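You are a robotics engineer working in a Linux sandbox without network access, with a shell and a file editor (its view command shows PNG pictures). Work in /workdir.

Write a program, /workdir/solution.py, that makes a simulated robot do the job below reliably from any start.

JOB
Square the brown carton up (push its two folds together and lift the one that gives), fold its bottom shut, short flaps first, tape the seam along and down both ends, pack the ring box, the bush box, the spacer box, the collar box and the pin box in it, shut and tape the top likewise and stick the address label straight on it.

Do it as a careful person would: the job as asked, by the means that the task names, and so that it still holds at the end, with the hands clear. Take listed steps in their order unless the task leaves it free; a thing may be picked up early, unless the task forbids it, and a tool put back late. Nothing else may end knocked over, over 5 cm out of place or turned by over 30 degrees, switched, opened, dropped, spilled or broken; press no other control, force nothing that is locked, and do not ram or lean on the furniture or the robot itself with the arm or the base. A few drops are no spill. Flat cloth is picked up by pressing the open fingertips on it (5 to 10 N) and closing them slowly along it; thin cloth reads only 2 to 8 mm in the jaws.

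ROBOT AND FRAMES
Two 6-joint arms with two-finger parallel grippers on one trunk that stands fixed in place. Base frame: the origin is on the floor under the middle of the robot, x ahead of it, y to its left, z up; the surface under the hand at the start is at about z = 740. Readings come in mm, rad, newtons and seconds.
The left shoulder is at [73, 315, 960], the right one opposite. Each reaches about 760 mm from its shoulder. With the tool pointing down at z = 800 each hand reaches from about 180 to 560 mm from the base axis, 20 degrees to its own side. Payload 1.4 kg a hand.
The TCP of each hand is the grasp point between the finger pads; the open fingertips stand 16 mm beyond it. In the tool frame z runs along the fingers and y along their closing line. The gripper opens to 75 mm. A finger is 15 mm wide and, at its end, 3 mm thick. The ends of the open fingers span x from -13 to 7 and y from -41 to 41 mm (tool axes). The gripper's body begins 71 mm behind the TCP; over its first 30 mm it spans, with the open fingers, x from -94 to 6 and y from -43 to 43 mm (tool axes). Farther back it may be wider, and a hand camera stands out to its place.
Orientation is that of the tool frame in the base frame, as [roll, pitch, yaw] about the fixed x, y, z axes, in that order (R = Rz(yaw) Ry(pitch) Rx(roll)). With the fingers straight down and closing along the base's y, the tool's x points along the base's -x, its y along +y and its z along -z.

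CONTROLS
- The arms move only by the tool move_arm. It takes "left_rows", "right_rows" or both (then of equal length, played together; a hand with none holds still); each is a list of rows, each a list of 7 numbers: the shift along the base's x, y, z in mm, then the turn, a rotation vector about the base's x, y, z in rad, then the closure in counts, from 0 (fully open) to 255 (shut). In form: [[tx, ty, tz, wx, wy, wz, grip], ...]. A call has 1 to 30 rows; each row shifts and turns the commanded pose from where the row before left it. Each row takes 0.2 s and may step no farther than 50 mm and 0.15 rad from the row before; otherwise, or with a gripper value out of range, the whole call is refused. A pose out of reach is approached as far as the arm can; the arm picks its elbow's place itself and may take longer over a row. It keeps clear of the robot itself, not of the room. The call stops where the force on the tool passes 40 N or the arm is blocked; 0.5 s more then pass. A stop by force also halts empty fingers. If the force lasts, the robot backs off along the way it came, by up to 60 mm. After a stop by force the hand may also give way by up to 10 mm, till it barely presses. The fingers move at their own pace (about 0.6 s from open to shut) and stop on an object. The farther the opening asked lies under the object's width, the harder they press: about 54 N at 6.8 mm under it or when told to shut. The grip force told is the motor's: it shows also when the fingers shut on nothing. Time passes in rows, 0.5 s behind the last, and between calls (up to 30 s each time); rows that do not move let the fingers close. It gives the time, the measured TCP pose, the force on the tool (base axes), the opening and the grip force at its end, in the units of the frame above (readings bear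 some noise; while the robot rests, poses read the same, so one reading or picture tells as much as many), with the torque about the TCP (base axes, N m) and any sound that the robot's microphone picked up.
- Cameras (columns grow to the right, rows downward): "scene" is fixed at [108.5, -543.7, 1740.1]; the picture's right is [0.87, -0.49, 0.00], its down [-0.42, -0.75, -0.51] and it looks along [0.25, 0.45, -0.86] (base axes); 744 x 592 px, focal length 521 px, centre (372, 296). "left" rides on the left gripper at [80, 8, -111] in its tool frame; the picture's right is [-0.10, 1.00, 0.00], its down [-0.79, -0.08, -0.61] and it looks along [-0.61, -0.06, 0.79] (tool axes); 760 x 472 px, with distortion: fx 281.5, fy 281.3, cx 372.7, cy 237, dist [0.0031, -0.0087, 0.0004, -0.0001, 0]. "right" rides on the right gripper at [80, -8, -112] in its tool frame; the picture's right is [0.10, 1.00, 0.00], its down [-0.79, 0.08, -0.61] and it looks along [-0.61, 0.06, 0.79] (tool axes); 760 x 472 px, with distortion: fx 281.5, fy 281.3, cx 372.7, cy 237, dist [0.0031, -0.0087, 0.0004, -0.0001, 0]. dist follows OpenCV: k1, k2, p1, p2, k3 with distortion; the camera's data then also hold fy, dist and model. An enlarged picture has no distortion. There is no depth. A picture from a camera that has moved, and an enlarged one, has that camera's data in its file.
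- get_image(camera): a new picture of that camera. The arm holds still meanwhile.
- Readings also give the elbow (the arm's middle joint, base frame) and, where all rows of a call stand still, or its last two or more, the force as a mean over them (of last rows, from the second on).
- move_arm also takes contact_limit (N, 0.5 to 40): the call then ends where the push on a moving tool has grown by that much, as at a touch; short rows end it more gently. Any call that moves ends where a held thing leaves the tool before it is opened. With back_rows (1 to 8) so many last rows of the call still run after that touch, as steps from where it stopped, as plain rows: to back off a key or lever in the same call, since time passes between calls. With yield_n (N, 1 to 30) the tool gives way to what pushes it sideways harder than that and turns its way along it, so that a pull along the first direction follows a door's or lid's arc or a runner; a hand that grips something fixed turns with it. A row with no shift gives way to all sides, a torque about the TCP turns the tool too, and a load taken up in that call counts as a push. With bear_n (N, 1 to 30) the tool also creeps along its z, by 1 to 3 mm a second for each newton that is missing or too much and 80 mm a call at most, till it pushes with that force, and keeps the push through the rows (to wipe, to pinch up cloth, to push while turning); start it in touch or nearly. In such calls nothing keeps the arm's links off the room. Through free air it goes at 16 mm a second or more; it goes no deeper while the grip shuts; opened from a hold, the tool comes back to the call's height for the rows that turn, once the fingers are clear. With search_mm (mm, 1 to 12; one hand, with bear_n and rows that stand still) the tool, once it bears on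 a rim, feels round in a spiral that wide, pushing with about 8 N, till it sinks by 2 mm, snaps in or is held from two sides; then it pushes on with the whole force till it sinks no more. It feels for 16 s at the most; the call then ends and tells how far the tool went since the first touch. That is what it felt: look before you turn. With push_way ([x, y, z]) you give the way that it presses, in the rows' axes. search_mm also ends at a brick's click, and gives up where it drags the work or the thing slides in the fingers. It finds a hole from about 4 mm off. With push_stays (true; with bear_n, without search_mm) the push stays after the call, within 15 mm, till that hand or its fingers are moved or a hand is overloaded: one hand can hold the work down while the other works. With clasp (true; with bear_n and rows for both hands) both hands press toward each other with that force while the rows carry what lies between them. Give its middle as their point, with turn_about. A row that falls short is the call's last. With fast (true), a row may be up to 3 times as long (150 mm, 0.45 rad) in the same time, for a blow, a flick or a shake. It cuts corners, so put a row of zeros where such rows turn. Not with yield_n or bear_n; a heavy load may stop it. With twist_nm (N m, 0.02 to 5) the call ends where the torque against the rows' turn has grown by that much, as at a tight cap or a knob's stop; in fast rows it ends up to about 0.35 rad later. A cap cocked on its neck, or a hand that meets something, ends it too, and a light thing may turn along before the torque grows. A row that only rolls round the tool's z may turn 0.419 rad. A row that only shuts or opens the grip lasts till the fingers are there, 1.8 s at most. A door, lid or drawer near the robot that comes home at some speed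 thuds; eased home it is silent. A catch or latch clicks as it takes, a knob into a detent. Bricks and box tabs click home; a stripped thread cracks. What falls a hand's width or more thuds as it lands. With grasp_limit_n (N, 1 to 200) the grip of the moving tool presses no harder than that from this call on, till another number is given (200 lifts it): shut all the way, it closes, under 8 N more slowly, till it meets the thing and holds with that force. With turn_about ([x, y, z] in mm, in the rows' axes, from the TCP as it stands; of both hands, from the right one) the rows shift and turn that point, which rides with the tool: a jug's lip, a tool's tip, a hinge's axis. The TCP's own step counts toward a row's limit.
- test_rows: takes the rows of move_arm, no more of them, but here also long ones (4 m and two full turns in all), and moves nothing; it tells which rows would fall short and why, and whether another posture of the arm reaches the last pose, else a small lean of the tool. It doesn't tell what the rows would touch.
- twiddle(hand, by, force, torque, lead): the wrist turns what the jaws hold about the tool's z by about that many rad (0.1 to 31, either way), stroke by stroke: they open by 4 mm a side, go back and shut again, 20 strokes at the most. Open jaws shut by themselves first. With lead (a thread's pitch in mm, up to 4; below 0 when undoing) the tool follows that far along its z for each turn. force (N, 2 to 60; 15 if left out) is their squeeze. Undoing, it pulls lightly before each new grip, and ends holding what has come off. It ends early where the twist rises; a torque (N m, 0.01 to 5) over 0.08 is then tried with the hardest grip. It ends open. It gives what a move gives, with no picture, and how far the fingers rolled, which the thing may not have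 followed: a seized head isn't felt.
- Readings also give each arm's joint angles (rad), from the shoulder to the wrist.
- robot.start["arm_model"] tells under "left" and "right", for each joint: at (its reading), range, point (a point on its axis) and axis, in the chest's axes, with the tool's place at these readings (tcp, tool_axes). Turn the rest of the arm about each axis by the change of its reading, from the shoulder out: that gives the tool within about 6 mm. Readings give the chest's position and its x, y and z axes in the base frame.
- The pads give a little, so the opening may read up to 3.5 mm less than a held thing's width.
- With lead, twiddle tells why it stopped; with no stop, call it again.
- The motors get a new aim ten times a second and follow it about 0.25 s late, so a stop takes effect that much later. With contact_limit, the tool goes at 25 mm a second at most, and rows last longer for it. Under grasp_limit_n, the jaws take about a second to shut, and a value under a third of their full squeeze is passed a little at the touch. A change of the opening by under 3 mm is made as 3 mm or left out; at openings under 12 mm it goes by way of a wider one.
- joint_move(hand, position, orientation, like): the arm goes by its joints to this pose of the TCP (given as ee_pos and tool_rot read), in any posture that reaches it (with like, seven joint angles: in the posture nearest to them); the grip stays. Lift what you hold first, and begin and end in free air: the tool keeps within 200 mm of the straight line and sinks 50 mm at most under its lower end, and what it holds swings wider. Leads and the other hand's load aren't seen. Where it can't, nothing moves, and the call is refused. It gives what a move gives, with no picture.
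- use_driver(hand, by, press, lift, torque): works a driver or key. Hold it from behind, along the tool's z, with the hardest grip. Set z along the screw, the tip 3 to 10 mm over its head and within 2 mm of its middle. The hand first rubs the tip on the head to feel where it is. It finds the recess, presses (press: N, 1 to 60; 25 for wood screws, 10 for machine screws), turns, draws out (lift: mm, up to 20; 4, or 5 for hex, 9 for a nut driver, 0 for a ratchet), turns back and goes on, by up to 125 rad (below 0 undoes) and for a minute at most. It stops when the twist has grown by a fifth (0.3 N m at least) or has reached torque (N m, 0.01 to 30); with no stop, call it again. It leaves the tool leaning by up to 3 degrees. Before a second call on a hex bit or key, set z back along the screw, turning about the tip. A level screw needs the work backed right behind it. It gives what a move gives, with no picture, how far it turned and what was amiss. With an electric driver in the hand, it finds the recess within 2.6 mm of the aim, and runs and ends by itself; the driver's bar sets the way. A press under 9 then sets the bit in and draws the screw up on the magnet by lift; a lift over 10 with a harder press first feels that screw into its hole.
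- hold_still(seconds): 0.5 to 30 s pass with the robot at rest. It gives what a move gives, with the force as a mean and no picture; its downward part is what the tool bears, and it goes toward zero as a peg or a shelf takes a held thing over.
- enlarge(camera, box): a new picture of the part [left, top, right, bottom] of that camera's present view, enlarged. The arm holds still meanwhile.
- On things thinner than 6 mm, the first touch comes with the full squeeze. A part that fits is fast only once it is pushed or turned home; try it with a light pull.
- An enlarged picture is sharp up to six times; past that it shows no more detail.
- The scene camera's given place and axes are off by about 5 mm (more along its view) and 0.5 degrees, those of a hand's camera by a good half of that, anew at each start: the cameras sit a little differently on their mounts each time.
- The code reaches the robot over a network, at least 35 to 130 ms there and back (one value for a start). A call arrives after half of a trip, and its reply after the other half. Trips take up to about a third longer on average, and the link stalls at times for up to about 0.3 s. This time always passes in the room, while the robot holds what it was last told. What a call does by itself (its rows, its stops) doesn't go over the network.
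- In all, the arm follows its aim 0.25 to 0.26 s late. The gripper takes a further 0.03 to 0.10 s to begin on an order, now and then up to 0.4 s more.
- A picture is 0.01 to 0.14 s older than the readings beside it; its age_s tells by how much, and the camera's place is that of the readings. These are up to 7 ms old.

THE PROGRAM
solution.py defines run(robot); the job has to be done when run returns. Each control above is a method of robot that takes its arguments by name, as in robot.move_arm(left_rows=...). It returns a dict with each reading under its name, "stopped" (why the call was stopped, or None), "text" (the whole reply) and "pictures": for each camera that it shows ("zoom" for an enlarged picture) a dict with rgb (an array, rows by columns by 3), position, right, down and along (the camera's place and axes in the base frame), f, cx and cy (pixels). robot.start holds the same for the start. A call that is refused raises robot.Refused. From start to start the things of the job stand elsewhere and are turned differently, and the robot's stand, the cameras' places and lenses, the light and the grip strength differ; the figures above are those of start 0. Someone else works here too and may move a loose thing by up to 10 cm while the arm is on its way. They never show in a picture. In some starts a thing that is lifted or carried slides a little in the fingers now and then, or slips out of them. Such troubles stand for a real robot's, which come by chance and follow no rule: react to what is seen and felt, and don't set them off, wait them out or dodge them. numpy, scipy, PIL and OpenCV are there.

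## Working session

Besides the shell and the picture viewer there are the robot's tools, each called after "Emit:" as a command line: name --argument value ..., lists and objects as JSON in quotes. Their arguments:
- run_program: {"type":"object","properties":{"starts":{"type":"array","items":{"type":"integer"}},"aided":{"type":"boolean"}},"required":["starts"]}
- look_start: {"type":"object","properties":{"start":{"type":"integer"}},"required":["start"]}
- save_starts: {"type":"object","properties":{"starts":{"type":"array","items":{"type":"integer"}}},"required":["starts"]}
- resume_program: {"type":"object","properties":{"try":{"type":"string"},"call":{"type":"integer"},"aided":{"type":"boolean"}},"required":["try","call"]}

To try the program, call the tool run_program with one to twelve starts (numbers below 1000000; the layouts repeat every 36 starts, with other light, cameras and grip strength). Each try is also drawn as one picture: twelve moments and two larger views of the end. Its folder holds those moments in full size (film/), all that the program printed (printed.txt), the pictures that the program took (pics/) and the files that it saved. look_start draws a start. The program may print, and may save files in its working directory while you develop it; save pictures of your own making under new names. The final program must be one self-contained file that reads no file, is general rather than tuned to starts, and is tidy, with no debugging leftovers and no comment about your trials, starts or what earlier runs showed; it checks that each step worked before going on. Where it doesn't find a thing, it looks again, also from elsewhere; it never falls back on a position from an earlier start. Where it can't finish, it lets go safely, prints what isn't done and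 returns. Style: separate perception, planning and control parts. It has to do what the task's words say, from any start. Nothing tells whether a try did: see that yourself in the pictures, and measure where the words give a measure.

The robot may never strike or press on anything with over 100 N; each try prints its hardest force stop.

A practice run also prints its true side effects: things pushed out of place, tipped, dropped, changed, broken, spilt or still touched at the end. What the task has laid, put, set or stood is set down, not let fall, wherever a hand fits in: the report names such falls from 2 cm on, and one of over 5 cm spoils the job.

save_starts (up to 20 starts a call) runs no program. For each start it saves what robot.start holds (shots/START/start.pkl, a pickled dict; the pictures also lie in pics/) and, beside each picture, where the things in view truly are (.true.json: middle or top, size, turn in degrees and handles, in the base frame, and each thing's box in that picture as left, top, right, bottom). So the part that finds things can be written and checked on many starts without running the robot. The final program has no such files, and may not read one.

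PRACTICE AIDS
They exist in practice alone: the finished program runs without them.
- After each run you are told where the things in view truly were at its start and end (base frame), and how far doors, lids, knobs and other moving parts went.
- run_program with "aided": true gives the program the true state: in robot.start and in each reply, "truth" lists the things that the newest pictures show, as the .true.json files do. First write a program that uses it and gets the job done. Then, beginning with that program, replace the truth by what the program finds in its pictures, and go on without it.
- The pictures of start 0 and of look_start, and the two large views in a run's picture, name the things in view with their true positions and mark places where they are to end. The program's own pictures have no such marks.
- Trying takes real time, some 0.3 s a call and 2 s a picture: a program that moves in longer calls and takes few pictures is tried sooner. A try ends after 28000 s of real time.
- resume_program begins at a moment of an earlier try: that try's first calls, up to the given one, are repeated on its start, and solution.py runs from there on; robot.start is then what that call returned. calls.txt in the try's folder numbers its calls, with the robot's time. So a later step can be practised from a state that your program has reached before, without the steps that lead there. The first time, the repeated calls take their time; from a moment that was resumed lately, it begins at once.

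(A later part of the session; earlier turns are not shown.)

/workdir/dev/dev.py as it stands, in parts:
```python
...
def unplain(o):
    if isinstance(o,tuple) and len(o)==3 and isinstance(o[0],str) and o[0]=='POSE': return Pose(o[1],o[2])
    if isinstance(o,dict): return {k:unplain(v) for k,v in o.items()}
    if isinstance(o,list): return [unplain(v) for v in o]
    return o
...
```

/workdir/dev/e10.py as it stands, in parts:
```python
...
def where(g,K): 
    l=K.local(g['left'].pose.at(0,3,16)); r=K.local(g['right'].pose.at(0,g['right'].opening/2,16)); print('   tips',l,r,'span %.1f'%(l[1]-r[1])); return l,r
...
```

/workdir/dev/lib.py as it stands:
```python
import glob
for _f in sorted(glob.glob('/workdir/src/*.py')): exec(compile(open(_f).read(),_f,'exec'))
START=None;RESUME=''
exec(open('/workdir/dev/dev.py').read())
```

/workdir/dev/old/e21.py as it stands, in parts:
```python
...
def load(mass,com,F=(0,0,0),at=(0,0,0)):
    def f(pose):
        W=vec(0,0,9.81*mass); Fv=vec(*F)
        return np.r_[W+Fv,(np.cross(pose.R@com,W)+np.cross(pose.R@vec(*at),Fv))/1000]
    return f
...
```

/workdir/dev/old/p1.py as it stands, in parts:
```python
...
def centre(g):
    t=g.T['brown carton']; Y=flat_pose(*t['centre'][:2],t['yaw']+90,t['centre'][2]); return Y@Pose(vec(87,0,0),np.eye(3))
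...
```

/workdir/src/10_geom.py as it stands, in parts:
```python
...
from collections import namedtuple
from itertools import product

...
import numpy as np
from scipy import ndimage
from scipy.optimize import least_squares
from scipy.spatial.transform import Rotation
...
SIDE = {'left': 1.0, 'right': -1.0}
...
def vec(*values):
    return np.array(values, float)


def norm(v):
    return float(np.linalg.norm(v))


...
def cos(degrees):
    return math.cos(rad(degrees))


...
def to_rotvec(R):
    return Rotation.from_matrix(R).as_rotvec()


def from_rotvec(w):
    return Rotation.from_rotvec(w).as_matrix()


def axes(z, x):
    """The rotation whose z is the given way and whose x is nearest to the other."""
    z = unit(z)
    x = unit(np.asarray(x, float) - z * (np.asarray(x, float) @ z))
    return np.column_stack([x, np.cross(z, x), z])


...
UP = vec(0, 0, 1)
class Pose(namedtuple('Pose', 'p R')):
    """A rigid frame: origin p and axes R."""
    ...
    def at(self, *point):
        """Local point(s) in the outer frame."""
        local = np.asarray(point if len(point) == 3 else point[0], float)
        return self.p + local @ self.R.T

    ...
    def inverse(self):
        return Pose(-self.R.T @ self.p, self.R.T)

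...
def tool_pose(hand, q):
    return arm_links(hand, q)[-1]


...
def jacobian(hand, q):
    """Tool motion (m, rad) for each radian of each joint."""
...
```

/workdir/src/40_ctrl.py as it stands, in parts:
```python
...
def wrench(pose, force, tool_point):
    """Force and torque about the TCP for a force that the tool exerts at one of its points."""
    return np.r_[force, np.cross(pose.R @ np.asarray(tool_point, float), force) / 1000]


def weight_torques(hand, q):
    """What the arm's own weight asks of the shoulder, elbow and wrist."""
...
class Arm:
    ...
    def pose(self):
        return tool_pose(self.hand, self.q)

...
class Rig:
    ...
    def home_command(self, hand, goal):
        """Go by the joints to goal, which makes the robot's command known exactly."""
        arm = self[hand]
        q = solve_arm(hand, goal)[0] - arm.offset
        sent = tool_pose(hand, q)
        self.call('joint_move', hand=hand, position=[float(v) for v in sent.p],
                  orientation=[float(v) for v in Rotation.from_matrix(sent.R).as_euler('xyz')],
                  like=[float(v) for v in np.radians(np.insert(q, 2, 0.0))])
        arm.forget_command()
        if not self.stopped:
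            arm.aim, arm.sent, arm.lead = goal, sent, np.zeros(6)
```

View /workdir/view/m.png

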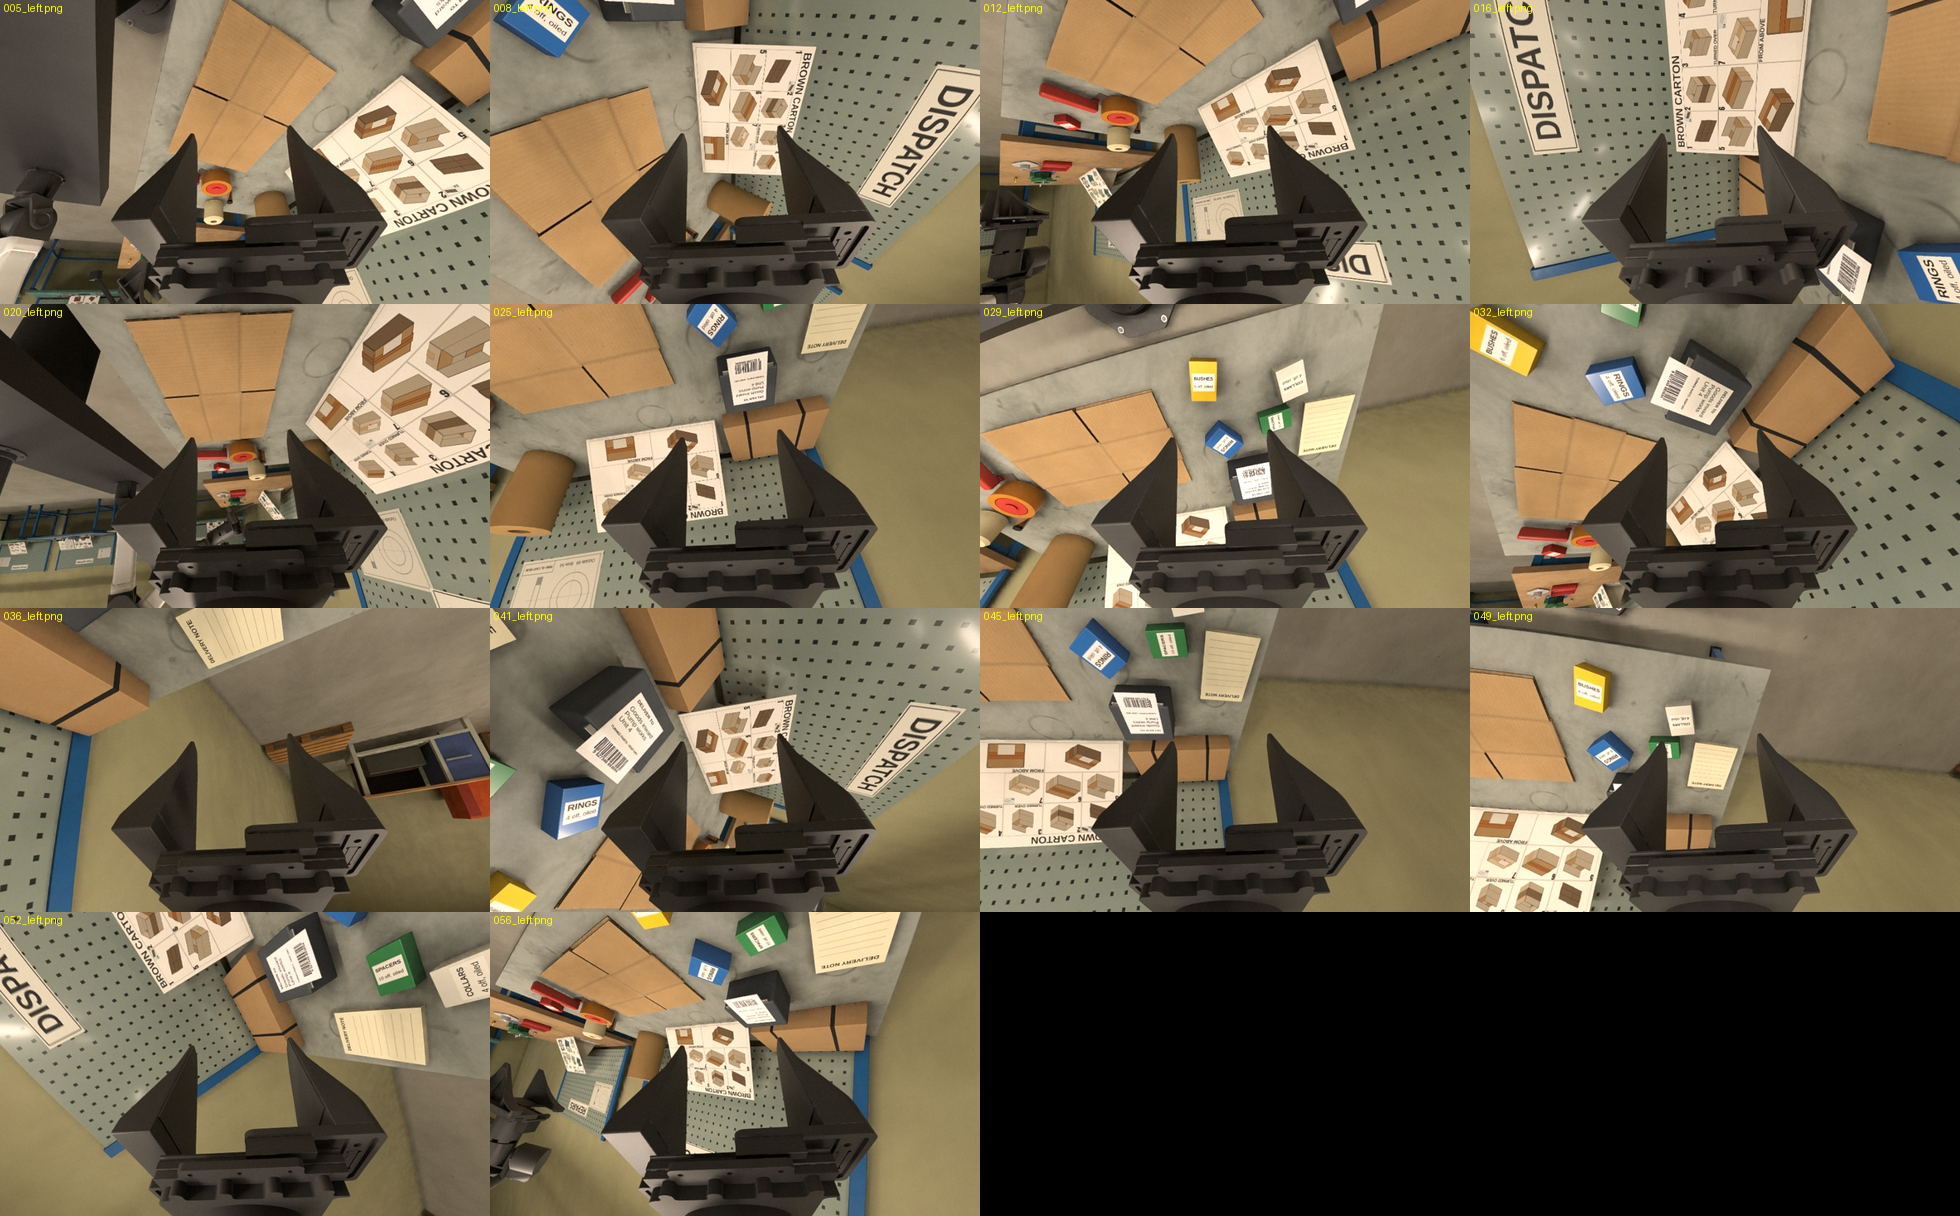

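View /workdir/view/m2.png

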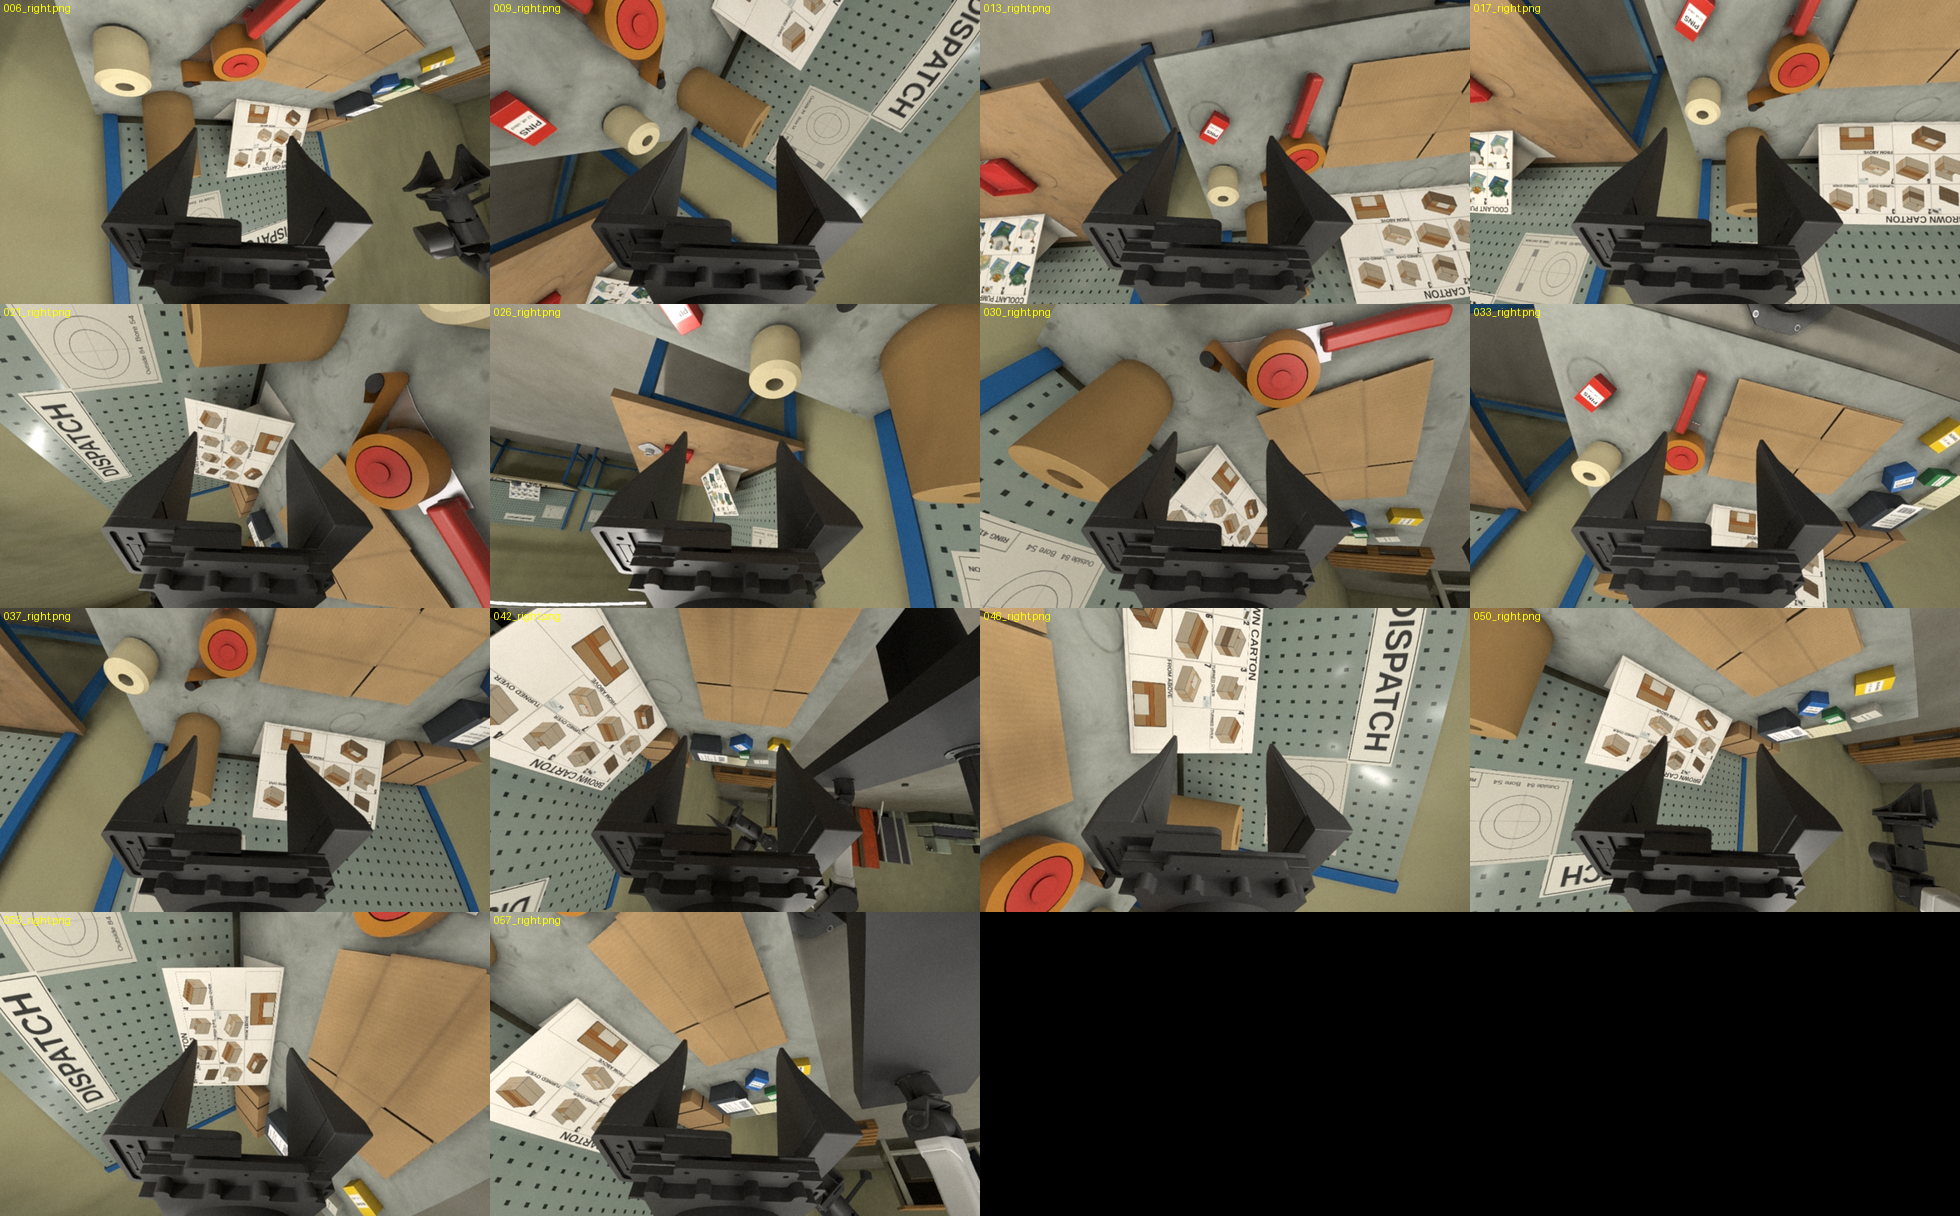

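```bash
cd /workdir; cat > src/20_views.py <<'EOF'


# =============================================================================
# Perception: pictures, and where the hand cameras truly are
# =============================================================================

GRIPPER_OUTLINE = np.array([[130, 472], [130, 320], [282, 180], [468, 180], [620, 320], [620, 472]])


class View:
    """An undistorted picture of a hand's camera."""

    def __init__(self, hand, picture, read):
        self.hand, self.read = hand, read
        self.f, self.centre = picture['f'], vec(picture['cx'], picture['cy']) - 0.5
        lens = np.array([[self.f, 0, self.centre[0]], [0, picture.get('fy', self.f), self.centre[1]], [0, 0, 1]])
        pinhole = np.array([[self.f, 0, self.centre[0]], [0, self.f, self.centre[1]], [0, 0, 1]])
        rgb = np.asarray(picture['rgb'], np.uint8)
        maps = cv2.initUndistortRectifyMap(lens, vec(*picture.get('dist', [0] * 5)), None, pinhole,
                                           rgb.shape[1::-1], cv2.CV_32FC1)
        self.rgb = cv2.remap(rgb, *maps, cv2.INTER_CUBIC, borderMode=cv2.BORDER_REPLICATE)
        self.usable = np.zeros(rgb.shape[:2], np.uint8)
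        self.usable[3:-3, 3:-3] = 1
        cv2.fillPoly(self.usable, [GRIPPER_OUTLINE], 0)
        self.pose = Pose(vec(*picture['position']), axes(picture['along'], picture['right']))
        self.mount = tool_pose(hand, read).inverse() @ self.pose

    def project(self, points):
        """Pixels of the points; those behind the camera fall far outside."""
        local = self.pose.local(points)
        depth = local[..., 2:]
        return np.where(depth > 5, self.centre + self.f * local[..., :2] / np.maximum(depth, 5), -1e4)

    def rays(self, pixels):
        flat = (np.asarray(pixels, float) - self.centre) / self.f
        return np.concatenate([flat, np.ones_like(flat[..., :1])], axis=-1) @ self.pose.R.T

    def on_level(self, pixels, z):
        rays = self.rays(pixels)
        return self.pose.p + rays * (z - self.pose.p[2]) / np.minimum(rays[..., 2:], -1e-6)

    def shows(self, pixels):
        return sample(self.usable, pixels, cv2.INTER_NEAREST) > 0


def sample(image, pixels, how=cv2.INTER_LINEAR):
    """The image's values at pixels given in an array of any shape; 0 outside."""
    flat = np.asarray(pixels, np.float32).reshape(-1, 2)
    padded = np.zeros((-(-max(len(flat), 1) // 1024) * 1024, 2), np.float32)
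    padded[:len(flat)] = flat
    values = cv2.remap(image, padded.reshape(-1, 1024, 2), None, how)
    return values.reshape((-1,) + image.shape[2:])[:len(flat)].reshape(np.shape(pixels)[:-1] + image.shape[2:])


def features(view):
    """Places (on the plane at unit depth) and descriptors of the view's features."""
    grey = cv2.cvtColor(view.rgb, cv2.COLOR_RGB2GRAY)
    grey = cv2.convertScaleAbs(grey, alpha=230.0 / max(np.percentile(grey, 99), 60))
    points, codes = cv2.SIFT_create(2000, contrastThreshold=0.014).detectAndCompute(grey, view.usable)
    if not points:
        return np.zeros((0, 2)), np.zeros((0, 128), np.float32)
    places = (np.array([point.pt for point in points]) - 0.25 - view.centre) / view.f
    return places, np.sqrt(codes / (codes.sum(axis=1, keepdims=True) + 1e-6))


def matches(first, second):
    """Index pairs of the features that two views have in common."""
    if min(len(first[0]), len(second[0])) < 12:
        return []
    likeness = first[1] @ second[1].T
    rows, best = np.arange(len(likeness)), likeness.argmax(axis=1)
    top, mutual = likeness[rows, best].copy(), likeness.argmax(axis=0)[best] == rows
    likeness[rows, best] = 0
    kept = rows[mutual & (1 - top < 0.55 * (1 - likeness.max(axis=1)))]
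    if len(kept) < 10:
        return []
    _, fitting = cv2.findEssentialMat(first[0][kept], second[0][best[kept]], np.eye(3), cv2.RANSAC, 0.999, 0.004)
    kept = [] if fitting is None or fitting.sum() < 10 else kept[fitting.ravel() > 0]
    return [(i, best[i]) for i in kept]


def track_features(views):
    """For each sighting of a feature that three or more views show: its view, its feature and its place."""
    found = [features(view) for view in views]
    firsts = np.cumsum([0] + [len(places) for places, _ in found])
    links = np.array([(firsts[a] + i, firsts[b] + j) for a, b in combinations(range(len(views)), 2)
                      for i, j in matches(found[a], found[b])]).reshape(-1, 2)
    graph = sparse.coo_matrix((np.ones(len(links)), links.T), shape=(firsts[-1],) * 2)
    feature = sparse.csgraph.connected_components(graph, directed=False)[1]
    view = np.repeat(np.arange(len(views)), np.diff(firsts))
    _, pair, repeats = np.unique(feature * len(views) + view, return_inverse=True, return_counts=True)
    kept = repeats[pair] == 1
    kept &= np.bincount(feature, kept)[feature] >= 3
    places = np.vstack([places for places, _ in found])
    return view[kept], np.unique(feature[kept], return_inverse=True)[1], places[kept]
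EOF
python3 - <<'EOF'
import re
p='/workdir/src/10_geom.py'; s=open(p).read()
s=s.replace("from itertools import product","from itertools import combinations, product").replace("from scipy import ndimage\n","from scipy import ndimage, sparse\n")
open(p,'w').write(s)
EOF
cat > dev/surv.py <<'EOF'
exec(open('/workdir/dev/lib.py').read())
import json,time
from PIL import Image
def loadpic(f):
    p=json.load(open(f[:-4]+'.json')); p['rgb']=np.array(Image.open(f).convert('RGB')); return p
def survey(run):
    log,calls=pickle.load(open(run+'/log.pkl','rb')); st=unplain(pickle.loads(log[max(log)]))
    fs=sorted(f for f in glob.glob(run+'/pics/*.png') if '/000_' not in f); V=[]
    for (h,read,lead),f in zip(st['mem']['views'],fs):
        assert h in f
        v=View(h,loadpic(f),read); v.lead=lead; v.file=f; V.append(v)
    return V
TRUTH=pickle.load(open('/workdir/dev/truth.pkl','rb'))
EOF
cat > dev/t4.py <<'EOF'
exec(open('/workdir/dev/surv.py').read())
for s in map(int,sys.argv[1:]):
    run=glob.glob('/workdir/runs/06[0-2]_start%d'%s)[0]; V=survey(run); t=time.time(); tr=track_features(V)
    print(s,len(V),len(tr[0]),tr[1].max()+1,'%.1fs'%(time.time()-t),np.bincount(tr[0]), np.std([v.mount.p for v in V[::2]],axis=0),flush=True)
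    pickle.dump(tr,open(run+'/tracks.pkl','wb'))
EOF
export OMP_NUM_THREADS=1; python3 dev/t4.py 0 1 2 3 4 5 & python3 dev/t4.py 6 7 8 9 10 11; wait
```

```text
0 28 3307 700 13.5s [153  10 191 117 133 169 259 269 183  54  80   0   3  26  39   4   6  59  94 182 259 278 124 121 194 139  23 138] [0.5 1.3 0.3]
6 28 3660 766 15.5s [131  26 190 154 126 175 294 276 223  73 131  14   7  17  36  16  26  73  78 201 272 275 206 152 136 160  58 134] [0.4 0.7 0.3]
1 28 3420 748 11.1s [164   6 268 162 125 148 264 263 179 102  66  14  11  10  28   2   5  39 145 170 229 255 151  64 233 160  44 113] [0.4 1.1 0.4]
7 28 3389 704 10.9s [ 88   7 155 160  65 164 231 233 170 119 117   0   0   7  24   2  13  38  84 209 278 268 127 174 154 257  40 205] [0.5 1.2 0.3]
2 28 3621 766 12.9s [104   8 170 219 111 148 235 266 219  55 179  13   8  17  46  27  11  57  80 165 276 293 175 138 102 212 105 182] [0.5 0.9 0.5]
8 28 3200 696 15.5s [157  10 187  55 161 103 229 140 200  61 230   2  29  32  62  11  18 190  60 125 258 197 113 137 151 111  81  90] [0.3 1.1 0.3]
3 28 3359 734 12.6s [ 83  35 125 133  89 173 241 283 146 105 186   3  24  37  32   4  15 109  47 206 240 220 119 172 103 201  62 166] [0.3 0.6 0.3]
9 28 2974 646 15.9s [118  66 166  61 149 127 193 168 162  54 157   1   7  18  34   5   9 203  48 115 248 173 173 133 119 109  69  89] [0.4 1.2 0.5]
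4 28 2910 648 12.4s [171   7 217 114 110 110 230 227 182  53  85   3  13  13  28   2  13  34  99 148 261 182 129  62 176 104  43  94] [0.4 0.7 0.3]
10 28 3254 716 14.5s [110  16 139 160  96 114 223 278 165  69 149  12   2   9  35  15   0  61  59 205 262 276 145 155  84 176  50 189] [0.6 1.1 0.4]
5 28 3302 703 17.1s [152  35 204  88 142 117 276 210 211  75  84   0  21  14  29   9  22 183  86 161 277 215 156  99 197 123  63  53] [0.4 1.3 0.5]
11 28 3681 762 11.4s [162  30 207 119 101 165 332 278 202  94  79   0   8  12  50   7   8  76  99 196 309 261 154 143 222 186  52 129] [0.5 1.5 0.6]
```

```bash
cd /workdir; cat > dev/t5.py <<'EOF'
exec(open('/workdir/dev/surv.py').read())
np.set_printoptions(precision=2)
for s in (0,5):
    run=glob.glob('/workdir/runs/060_start%d'%s)[0]; V=survey(run)
    log,calls=pickle.load(open(run+'/log.pkl','rb'))
    rs=[r for n,name,r in calls if name=='get_image']
    for v,r in list(zip(V,rs))[::2]:
        T=tool_pose(v.hand,v.read); 
        if v.hand+'_ee_pos' not in r: print(r.keys()); break
        E=Pose(vec(*r[v.hand+'_ee_pos']),Rotation.from_euler('xyz',r[v.hand+'_tool_rot']).as_matrix())
        print(v.read.round(0),E.p-T.p,np.degrees(to_rotvec(E.R@T.R.T)),(E.inverse()@v.pose).p, r['chest position'])
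EOF
python3 dev/t5.py
```

```text
dict_keys(['stopped', 'text', 'taken'])
dict_keys(['stopped', 'text', 'taken'])
```

```bash
cd /workdir; cat > dev/t5.py <<'EOF'
exec(open('/workdir/dev/surv.py').read())
np.set_printoptions(precision=2)
for s in (0,5):
    run=glob.glob('/workdir/runs/060_start%d'%s)[0]; V=survey(run)
    log,calls=pickle.load(open(run+'/log.pkl','rb'))
    rs=[]
    for n,name,r in calls:
        if name=='get_image': rs.append(last); tx=r
        else: last=r
    print(tx)
    for v,r in list(zip(V,rs))[::2]:
        T=tool_pose(v.hand,v.read); 
        E=Pose(vec(*r[v.hand+'_ee_pos']),Rotation.from_euler('xyz',r[v.hand+'_tool_rot']).as_matrix())
        print(v.read.round(0),E.p-T.p,np.degrees(to_rotvec(E.R@T.R.T)),(E.inverse()@v.pose).p, np.degrees(to_rotvec((E.inverse()@v.pose).R@V[0].mount.R.T)))
EOF
python3 dev/t5.py
```

```text
{'stopped': None, 'text': 'taken', 'taken': ''}
[ 35.   7.  83.  76.  86. -18.] [-0.22  0.14 -0.57] [0.09 0.08 0.05] [  80.26    7.46 -112.48] [ 0.   -0.12  0.05]
[ 30. -14. 129.  10. 114. -63.] [0.13 0.3  0.6 ] [ 0.01 -0.03  0.06] [  80.08    9.03 -112.03] [-0.44 -0.18  0.31]
[ 21. -10. 103.  48.  81. -11.] [ 0.08 -0.07 -0.28] [0.05 0.05 0.04] [  80.45    7.33 -112.72] [0.13 0.05 0.01]
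[ 10.   5. 135. -34.  75.  99.] [0.16 0.02 0.44] [-0.03 -0.05 -0.03] [  80.22    5.65 -112.34] [ 0.41 -0.07 -0.14]
[  4.  23.  70.  77.  58. -76.] [ 0.11  0.33 -0.74] [ 0.04  0.14 -0.02] [  80.18    7.69 -112.43] [ 0.31 -0.04  0.61]
[ 2. 11. 72. 75. 91.  2.] [-0.03 -0.43 -0.29] [-0.01  0.05 -0.05] [  79.91    7.83 -112.27] [-0.19 -0.17 -0.03]
[  2.  -2. 100.  80.  90.  -2.] [ 0.3  -0.1   0.21] [-0.06 -0.13 -0.03] [  80.57    8.08 -111.89] [-0.09  0.03  0.22]
[ -8.  33.  59.  71.  83. -57.] [-0.07 -0.33 -0.24] [-0.04  0.08  0.02] [  79.87    9.11 -112.43] [-0.16 -0.16  0.66]
[-12.  28.  67.  70. 120.  59.] [-0.06  0.3  -0.29] [ 0.03  0.02 -0.  ] [  79.03    7.4  -111.93] [-0.18 -0.25 -0.33]
[-20.   2. 130. -14.  55. -99.] [0.23 0.25 0.97] [ 0.07 -0.18  0.06] [  80.22    9.98 -112.12] [-0.17 -0.26  0.75]
[-29.  11.  76.  72.  85. -14.] [ 0.08  0.22 -0.14] [ 0.1  -0.03 -0.06] [  80.24    7.61 -113.12] [-0.05  0.17 -0.03]
[-38.   3.  96.  78.  90. -20.] [-0.14  0.34  0.  ] [ 0.06 -0.03  0.06] [  80.22    8.39 -112.39] [-0.04 -0.06  0.23]
[-39. -16. 125.  28.  44.  40.] [-0.08 -0.21  0.42] [-0.01  0.   -0.05] [  79.54    6.37 -112.06] [ 0.48 -0.18  0.1 ]
[-46.   6. 100.  70.  45. -64.] [ 0.1  -0.22  0.44] [-0.04 -0.    0.02] [  79.88    8.17 -112.51] [-0.07 -0.13  0.47]
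{'stopped': None, 'text': 'taken', 'taken': ''}
[ 35.   7.  84.  76.  86. -18.] [ 0.26  0.24 -0.08] [ 0.03 -0.02  0.  ] [  79.32    7.68 -112.36] [ 0.04 -0.01 -0.01]
[ 30. -14. 128.  10. 114. -64.] [ 0.18  0.36 -0.25] [ 0.   -0.03  0.05] [  79.59    9.21 -111.69] [-0.18 -0.03  0.23]
[ 21. -10. 103.  48.  81. -11.] [-0.25 -0.09 -0.03] [ 0.02 -0.02  0.02] [  79.16    7.47 -112.43] [ 0.22  0.19 -0.15]
[ 10.   5. 134. -34.  75.  99.] [ 0.16  0.09 -0.33] [-0.02 -0.   -0.03] [  80.69    5.28 -111.63] [ 0.33 -0.01 -0.1 ]
[  4.  23.  70.  78.  58. -76.] [-0.02  0.01 -0.19] [-0.   -0.02  0.02] [  79.41    8.4  -112.12] [ 0.45 -0.02  0.49]
[ 2. 11. 72. 75. 91.  2.] [-0.12 -0.02 -0.13] [-0.02  0.05 -0.02] [  79.45    7.32 -111.93] [-0.07 -0.05 -0.07]
[ 2. -1. 99. 80. 90. -2.] [-0.17  0.13 -0.25] [-0.05  0.04  0.08] [  79.49    7.49 -112.5 ] [-0.    0.06  0.16]
[ -8.  33.  59.  71.  83. -57.] [ 0.14 -0.37  0.01] [ 0.01  0.1  -0.08] [  79.24    9.77 -112.22] [-0.15 -0.28  0.62]
[-12.  29.  67.  70. 120.  59.] [-0.17 -0.42  0.03] [-0.03  0.02 -0.08] [  79.82    6.41 -111.91] [-0.06 -0.15 -0.27]
[-20.   3. 130. -15.  55. -99.] [-0.11 -0.26 -0.39] [ 0.05  0.07 -0.02] [  79.88   10.72 -111.21] [-0.21 -0.17  0.71]
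[-29.  11.  77.  72.  85. -14.] [-0.15  0.24  0.15] [0.04 0.08 0.01] [  79.78    7.19 -112.1 ] [ 0.01  0.07 -0.1 ]
[-38.   3.  96.  78.  90. -20.] [-0.22  0.13  0.24] [-0.    0.07  0.  ] [  79.71    7.51 -112.33] [ 0.1  -0.04  0.16]
[-39. -16. 125.  28.  44.  40.] [-0.08  0.2  -0.63] [-0.03  0.12  0.08] [  79.56    5.67 -111.45] [ 0.48 -0.05 -0.02]
[-46.   6. 100.  69.  45. -63.] [ 0.05 -0.01  0.28] [-0.03 -0.05 -0.01] [  79.33    8.6  -112.23] [0.08 0.02 0.58]
```

```bash
cd /workdir; cat > dev/ba3.py <<'EOF'
exec(open('/workdir/dev/surv.py').read())
np.set_printoptions(precision=2)
def skew(v):
    return np.cross(np.eye(3), v[..., None, :])
class Bundle:
    def __init__(s,views,tr):
        s.view,s.feature,places=tr; s.f=views[0].f; s.places=places; s.nv=len(views)
        s.set(1.0)
        s.w=np.ones(len(s.view)); s.dist=np.full(len(s.view),500.0)
    def set(s,k):
        rays=np.c_[s.places*k,np.ones(len(s.places))]; s.rays=rays/np.linalg.norm(rays,axis=1,keepdims=True)
    def system(s,poses,scale):
        R=np.array([p.R for p in poses])[s.view]; C=np.array([p.p for p in poses])[s.view]
        d=np.einsum('nij,nj->ni',R,s.rays); P=np.eye(3)-d[:,:,None]*d[:,None,:]; F=s.feature.max()+1
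        for _ in range(3):
            WP=P*(s.w*(s.f/s.dist)**2)[:,None,None]
            A=np.zeros((F,3,3)); b=np.zeros((F,3)); np.add.at(A,s.feature,WP); np.add.at(b,s.feature,np.einsum('nij,nj->ni',WP,C))
            Ai=np.linalg.inv(A+1e-9*np.eye(3)); X=np.einsum('fij,fj->fi',Ai,b)
            v=X[s.feature]-C; ahead=(v*d).sum(1); s.dist=np.maximum(ahead,100)
            e=np.einsum('nij,nj->ni',P,v); s.err=np.linalg.norm(e,axis=1)*s.f/s.dist; used=s.w
            s.w=np.where(ahead>100,1,1e-3)/(1+(s.err/scale)**2)+1e-6
        J=np.concatenate([np.broadcast_to(-np.eye(3),P.shape),skew(v)],axis=2)   # n,3,6
        JW=np.einsum('nik,nij->nkj',J,WP)
        U=np.zeros((s.nv,6,6)); np.add.at(U,s.view,JW@J); g=np.zeros((s.nv,6)); np.add.at(g,s.view,np.einsum('nkj,nj->nk',JW,v))
        W=np.zeros((s.nv,F,6,3)); W[s.view,s.feature]=JW
        WA=(W@Ai).transpose(0,2,1,3).reshape(6*s.nv,-1); H=-WA@W.transpose(0,2,1,3).reshape(6*s.nv,-1).T
        for k in range(s.nv): H[6*k:6*k+6,6*k:6*k+6]+=U[k]
        s.X=X
        return H,g.ravel()
def twist(a,b): return np.r_[b.p-a.p,to_rotvec(b.R@a.R.T)]
def cam(v,th,dq,mode,ex=0):
    m=v.mount if mode=='given' else v.cmount
    return tool_pose(v.hand,v.read+th[:6]+dq+ex)@Pose(m.p+th[6:9],from_rotvec(np.radians(th[9:12]))@m.R)
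def solve(V,tr,mode='given',sq=0.25,k=1.0,extra=None):
    B=Bundle(V,tr); B.set(k); n=len(V); x=np.zeros(24+6*n)
    for h in SIDE:
        ms=[v.mount for v in V if v.hand==h]; c=Pose(np.mean([m.p for m in ms],0),Rotation.from_matrix([m.R for m in ms]).mean().as_matrix())
        for v in V:
            if v.hand==h: v.cmount=c
    sig=np.r_[np.tile(np.r_[[1,1,1,2,2,3],[2.5]*3,[.3]*3],2),np.tile(np.ones(6)*sq,n)]
    for scale in (20,10,5,3,2,1,1,.7,.7,.7,.7):
        poses=[];G=np.zeros((6*n,len(x)))
        for i,v in enumerate(V):
            o=0 if v.hand=='left' else 12; th=x[o:o+12]; dq=x[24+6*i:30+6*i]; ex=extra(v) if extra else 0; p=cam(v,th,dq,mode,ex); poses.append(p)
            Jv=np.array([twist(p,cam(v,th+1e-3*u,dq,mode,ex))*1e3 for u in np.eye(12)]).T
            G[6*i:6*i+6,o:o+12]=Jv; G[6*i:6*i+6,24+6*i:30+6*i]=Jv[:,:6]
        H,g=B.system(poses,scale); s2=(0.6*scale)**2*2
        N=G.T@H@G/s2+np.diag(1/sig**2); x=x-np.linalg.solve(N,G.T@g/s2+x/sig**2)
    B.poses=poses;B.x=x;B.cov=np.linalg.inv(N);B.H=H/s2;B.g=g/s2;B.G=G
    return B
def load(s):
    run=sorted(glob.glob('/workdir/runs/06[0-2]_start%d'%s))[0]
    return survey(run),pickle.load(open(run+'/tracks.pkl','rb'))
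if __name__=='__main__':
  for s in (6,0,3):
    V,tr=load(s)
    for mode in ('given','const'):
        B=solve(V,tr,mode); x=B.x; good=np.bincount(tr[0],minlength=28)>40; dq=x[24:].reshape(-1,6)
        z=B.X[:,2]; tz=z[(abs(z-740)<8)&(B.X[:,0]<800)&(abs(B.X[:,1])<600)]
        print(s,mode,'err',np.percentile(B.err,[25,50,75,90]),'dq rms',np.sqrt((dq[good]**2).mean(0)),'table',len(tz),np.percentile(tz,[25,50,75]))
        print('   ',x[:12],'\n   ',x[12:24],'\n  sd',np.sqrt(np.diag(B.cov))[:12])
EOF
time python3 dev/ba3.py
```

```text
6 given err [0.12 0.22 0.45 6.63] dq rms [0.09 0.07 0.06 0.09 0.16 0.13] table 82 [735.1  739.47 744.19]
    [ 0.33  0.59  0.29 -0.1  -0.5  -1.61  0.49 -1.83 -0.04 -0.12  0.24  0.07] 
    [-0.18  0.95  0.15 -0.21 -0.07 -2.98 -2.78  1.43  4.12  0.17  0.16 -0.07] 
  sd [0.2  0.26 0.31 0.26 0.14 0.32 0.76 0.8  0.96 0.1  0.11 0.29]
6 const err [0.12 0.22 0.45 6.78] dq rms [0.09 0.07 0.05 0.07 0.11 0.09] table 80 [735.5  741.23 743.32]
    [ 0.27  0.68  0.31 -0.2  -0.43 -1.58  0.86 -1.97  0.96 -0.05  0.25  0.08] 
    [-0.04  0.96  0.35 -0.36  0.   -2.89 -2.81  1.01  5.69  0.08  0.12 -0.06] 
  sd [0.2  0.26 0.32 0.26 0.14 0.32 0.76 0.8  0.96 0.1  0.11 0.29]
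0 given err [ 0.12  0.23  0.48 17.55] dq rms [0.1  0.07 0.06 0.11 0.14 0.13] table 57 [734.32 736.23 741.91]
    [ 0.93  0.52  0.1   1.12  3.3  -2.17  0.    0.46  0.74  0.11 -0.14  0.  ] 
    [ 0.66  0.67 -0.13  0.42 -0.09 -2.92  1.68 -2.67  0.83 -0.07 -0.    0.05] 
  sd [0.21 0.27 0.33 0.28 0.14 0.32 0.81 0.82 0.99 0.1  0.12 0.29]
0 const err [ 0.12  0.23  0.48 17.69] dq rms [0.14 0.09 0.11 0.11 0.11 0.2 ] table 40 [736.31 740.21 744.12]
    [ 1.01  0.64  0.34  0.8   3.35 -2.05  0.45 -0.38  1.92  0.24 -0.09  0.03] 
    [ 0.69  0.68  0.12  0.26  0.09 -2.86  2.19 -2.59  1.71 -0.21 -0.03  0.05] 
  sd [0.21 0.28 0.33 0.28 0.14 0.32 0.81 0.82 0.99 0.1  0.12 0.29]
3 given err [0.13 0.24 0.51 9.39] dq rms [0.15 0.08 0.09 0.13 0.23 0.31] table 83 [733.01 735.1  744.32]
    [-1.32  0.4   0.81  0.2  -0.08  1.98  0.56 -0.78  0.21 -0.05 -0.19  0.  ] 
    [ 1.6  -0.1   1.1  -3.81 -0.1  -0.61 -0.75  2.35 -0.05  0.05  0.13 -0.08] 
  sd [0.21 0.28 0.34 0.28 0.14 0.32 0.81 0.82 0.96 0.11 0.12 0.29]
3 const err [0.12 0.24 0.51 9.32] dq rms [0.13 0.08 0.08 0.08 0.16 0.17] table 65 [733.49 736.24 745.21]
    [-1.21  0.47  0.72  0.28  0.09  2.1   0.45 -1.25  0.83  0.05 -0.15  0.02] 
    [ 1.58 -0.09  1.21 -3.88 -0.1  -0.53 -0.32  2.32  0.56 -0.02  0.11 -0.08] 
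  sd [0.21 0.28 0.34 0.28 0.14 0.32 0.81 0.82 0.96 0.11 0.12 0.29]
real	0m8.994s
user	0m10.308s
sys	0m0.371s
```

```bash
cd /workdir; cat > dev/ba4.py <<'EOF'
__name__='x'; exec(open('/workdir/dev/ba3.py').read())
D=[]
for s in range(12):
    V,tr=load(s); B=solve(V,tr,'const')
    D.append(dict(s=s,H=B.H,g=B.g,G=B.G,x=B.x,poses=[tuple(p) for p in B.poses],views=[(v.hand,v.read,v.lead,tuple(v.mount),tuple(v.cmount)) for v in V],X=B.X,n=np.bincount(tr[0],minlength=28)))
    print(s,B.x[:12],B.x[12:24])
pickle.dump(D,open('/workdir/dev/ba4.pkl','wb'))
EOF
python3 dev/ba4.py
cat > dev/ba5.py <<'EOF'
__name__='x'; exec(open('/workdir/dev/ba3.py').read())
D=pickle.load(open('/workdir/dev/ba4.pkl','rb'))
def torq(h,q):
    t=weight_torques(h,q); T=tool_pose(h,q); w=jacobian(h,q).T@wrench(T,7.4*UP,(-40,0,-80)); t[4:]=w[4:]; return t
def feats(d,i,kind):
    h,q,lead,m,cm=d['views'][i]; Jv=d['G'][6*i:6*i+6,(0 if h=='left' else 12):][:,:12]; Jq=Jv[:,:6]; t=torq(h,q)
    if kind=='flex': return (Jq*t)[:,1:]
    if kind=='gsign': return (Jq*np.tanh(t/0.05))[:,3:]
    if kind=='lead': return Jq*np.clip(lead/0.3,-1,1)
    if kind=='gain': return Jq*(q-vec(0,0,90,45,90,0))/57.3
    if kind=='given':
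        e=twist(Pose(*cm),Pose(*m)); return np.c_[Jv[:,6:9]@e[:3],Jv[:,9:]@np.degrees(e[3:])]
    if kind=='cos': return Jq*np.cos(np.radians(q-vec(0,0,90,45,90,0)))
def evid(shared,sq,own=()):
    tot=0;NN=0;bb=0
    for d in D:
        n=len(d['views']); G=d['G']; sig=np.r_[np.tile(np.r_[[1,1,1,2,2,3],[2.5]*3,[.3]*3],2),np.tile(sq,n)]; x0=d['x']
        for kind,sg in own:
            for hh in SIDE:
                F=np.vstack([feats(d,i,kind)*(d['views'][i][0]==hh) for i in range(n)]); G=np.c_[G,F]; sig=np.r_[sig,np.ones(F.shape[1])*sg]; x0=np.r_[x0,np.zeros(F.shape[1])]
        F=np.vstack([np.hstack([feats(d,i,k) for k in shared]+[np.zeros((6,1))]) for i in range(n)])
        H=d['H']; d0=-G@x0; g=d['g']+H@d0; c=0.5*d0@H@d0+d['g']@d0
        N=G.T@H@G+np.diag(1/sig**2); Ni=np.linalg.inv(N); K=H@G@Ni@G.T
        tot+=c-0.5*g@G@Ni@G.T@g+0.5*np.linalg.slogdet(N)[1]+np.log(sig).sum()
        NN=NN+F.T@(H-K@H)@F; bb=bb+F.T@(g-K@g)
    NN=NN+np.eye(len(bb))*1; b=-np.linalg.solve(NN,bb)
    return tot+0.5*bb@b,b[:-1],np.sqrt(np.diag(np.linalg.inv(NN)))[:-1]
if sys.argv[-1]=='a':
  for sh in ([],['flex'],['gsign'],['lead'],['gain'],['given'],['flex','gsign','lead','given']):
    for sq in (0.1,0.15): 
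        e,b,sd=evid(sh,np.ones(6)*sq); print(sh,sq,'%.0f'%e,b)
  print(sd)
EOF
python3 dev/ba5.py a
```

```text
0 [ 1.01  0.64  0.34  0.8   3.35 -2.05  0.45 -0.38  1.92  0.24 -0.09  0.03] [ 0.69  0.68  0.12  0.26  0.09 -2.86  2.19 -2.59  1.71 -0.21 -0.03  0.05]
1 [ 0.33  0.1   0.82  1.7  -1.57 -1.06  0.09 -1.94  8.34  0.08  0.07  0.07] [ 0.27 -0.26  1.25  2.99  0.9   0.07  1.66  0.72 -1.94 -0.4  -0.1  -0.03]
2 [ 0.53 -0.02  0.55 -1.02 -5.16 -2.02 -1.   -0.2   0.37 -0.05  0.08  0.02] [-1.75 -0.37  1.46  2.91  1.84  4.38  3.66 -1.61 -4.88 -0.16  0.06  0.09]
3 [-1.21  0.47  0.72  0.28  0.09  2.1   0.45 -1.25  0.83  0.05 -0.15  0.02] [ 1.58 -0.09  1.21 -3.88 -0.1  -0.53 -0.32  2.32  0.56 -0.02  0.11 -0.08]
4 [ 0.94  0.5   0.53  1.01  1.21  0.34 -0.9  -2.3   2.1  -0.01 -0.    0.07] [ 0.5   0.35  0.57  1.56  1.3  -1.51  3.38 -1.64 -2.07 -0.06 -0.22  0.03]
5 [-1.19 -0.27  1.53  4.68 -0.63 -0.54 -1.42 -0.92 -0.33  0.2  -0.16  0.03] [ 1.73 -0.21  0.98  1.36 -0.02  2.2  -1.24 -1.49 -1.09 -0.2   0.17  0.07]
6 [ 0.27  0.68  0.31 -0.2  -0.43 -1.58  0.86 -1.97  0.96 -0.05  0.25  0.08] [-0.04  0.96  0.35 -0.36  0.   -2.89 -2.81  1.01  5.69  0.08  0.12 -0.06]
7 [-1.06  0.05  1.23  0.87 -1.2   0.71  0.69  0.48 -0.46  0.18 -0.01 -0.02] [ 0.95 -0.54  1.41 -2.08 -1.31 -1.9  -0.27 -2.04 -1.16  0.03 -0.13  0.05]
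8 [ 0.53  0.65  0.64 -0.98  0.98  4.03 -3.57 -0.74  0.42  0.1   0.32 -0.02] [ 1.2   0.6   0.81 -1.43  3.24  3.12 -0.5  -2.34  3.27 -0.29  0.31  0.11]
9 [-0.52  0.4   0.66  0.47 -0.51  1.59  0.04 -1.29  2.17  0.25 -0.28  0.02] [ 0.77  0.03  1.06 -1.97 -1.12 -1.   -0.63  2.74  3.43 -0.09  0.09 -0.09]
10 [ 0.91 -0.03  0.85  0.8  -0.36 -0.58  0.52 -0.25 -0.15 -0.11 -0.01  0.01] [-0.15 -0.23  1.1   2.05  1.35 -0.26  0.69  2.95  0.18 -0.41 -0.05 -0.1 ]
11 [-2.05 -0.05  1.19  3.7  -0.33 -1.06  3.56 -1.62  0.03 -0.15 -0.2   0.07] [ 2.19 -0.6   1.03 -2.47 -1.18  2.35 -1.49  1.56  0.42  0.26 -0.05 -0.02]
[] 0.1 3401 []
[] 0.15 3211 []
['flex'] 0.1 3286 [-0.04 -0.02 -0.1  -0.58  4.66]
['flex'] 0.15 3154 [-0.04 -0.04 -0.09 -0.52  3.89]
['gsign'] 0.1 3288 [-0.53 -0.16  0.33]
['gsign'] 0.15 3149 [-0.48 -0.16  0.33]
['lead'] 0.1 3089 [-0.2  -0.07 -0.17 -0.05 -0.08  0.14]
['lead'] 0.15 3043 [-0.19 -0.06 -0.17 -0.06 -0.09  0.15]
['gain'] 0.1 3169 [-0.16 -0.26 -0.71 -0.37 -0.37  0.13]
['gain'] 0.15 3077 [-0.17 -0.23 -0.68 -0.33 -0.36  0.13]
['given'] 0.1 3064 [0.69 0.45]
['given'] 0.15 3038 [0.66 0.43]
['flex', 'gsign', 'lead', 'given'] 0.1 2665 [-0.05 -0.04 -0.16 -0.49 -0.08 -0.31 -0.06 -0.1  -0.15 -0.08 -0.09 -0.1  -0.11 -0.1   0.75  0.78]
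['flex', 'gsign', 'lead', 'given'] 0.15 2824 [-0.05 -0.06 -0.15 -0.41 -0.05 -0.29 -0.07 -0.09 -0.15 -0.08 -0.11 -0.11 -0.11 -0.1   0.75  0.76]
[0.01 0.03 0.04 0.11 1.   0.38 0.03 0.08 0.02 0.02 0.02 0.02 0.02 0.02 0.08 0.04]
```

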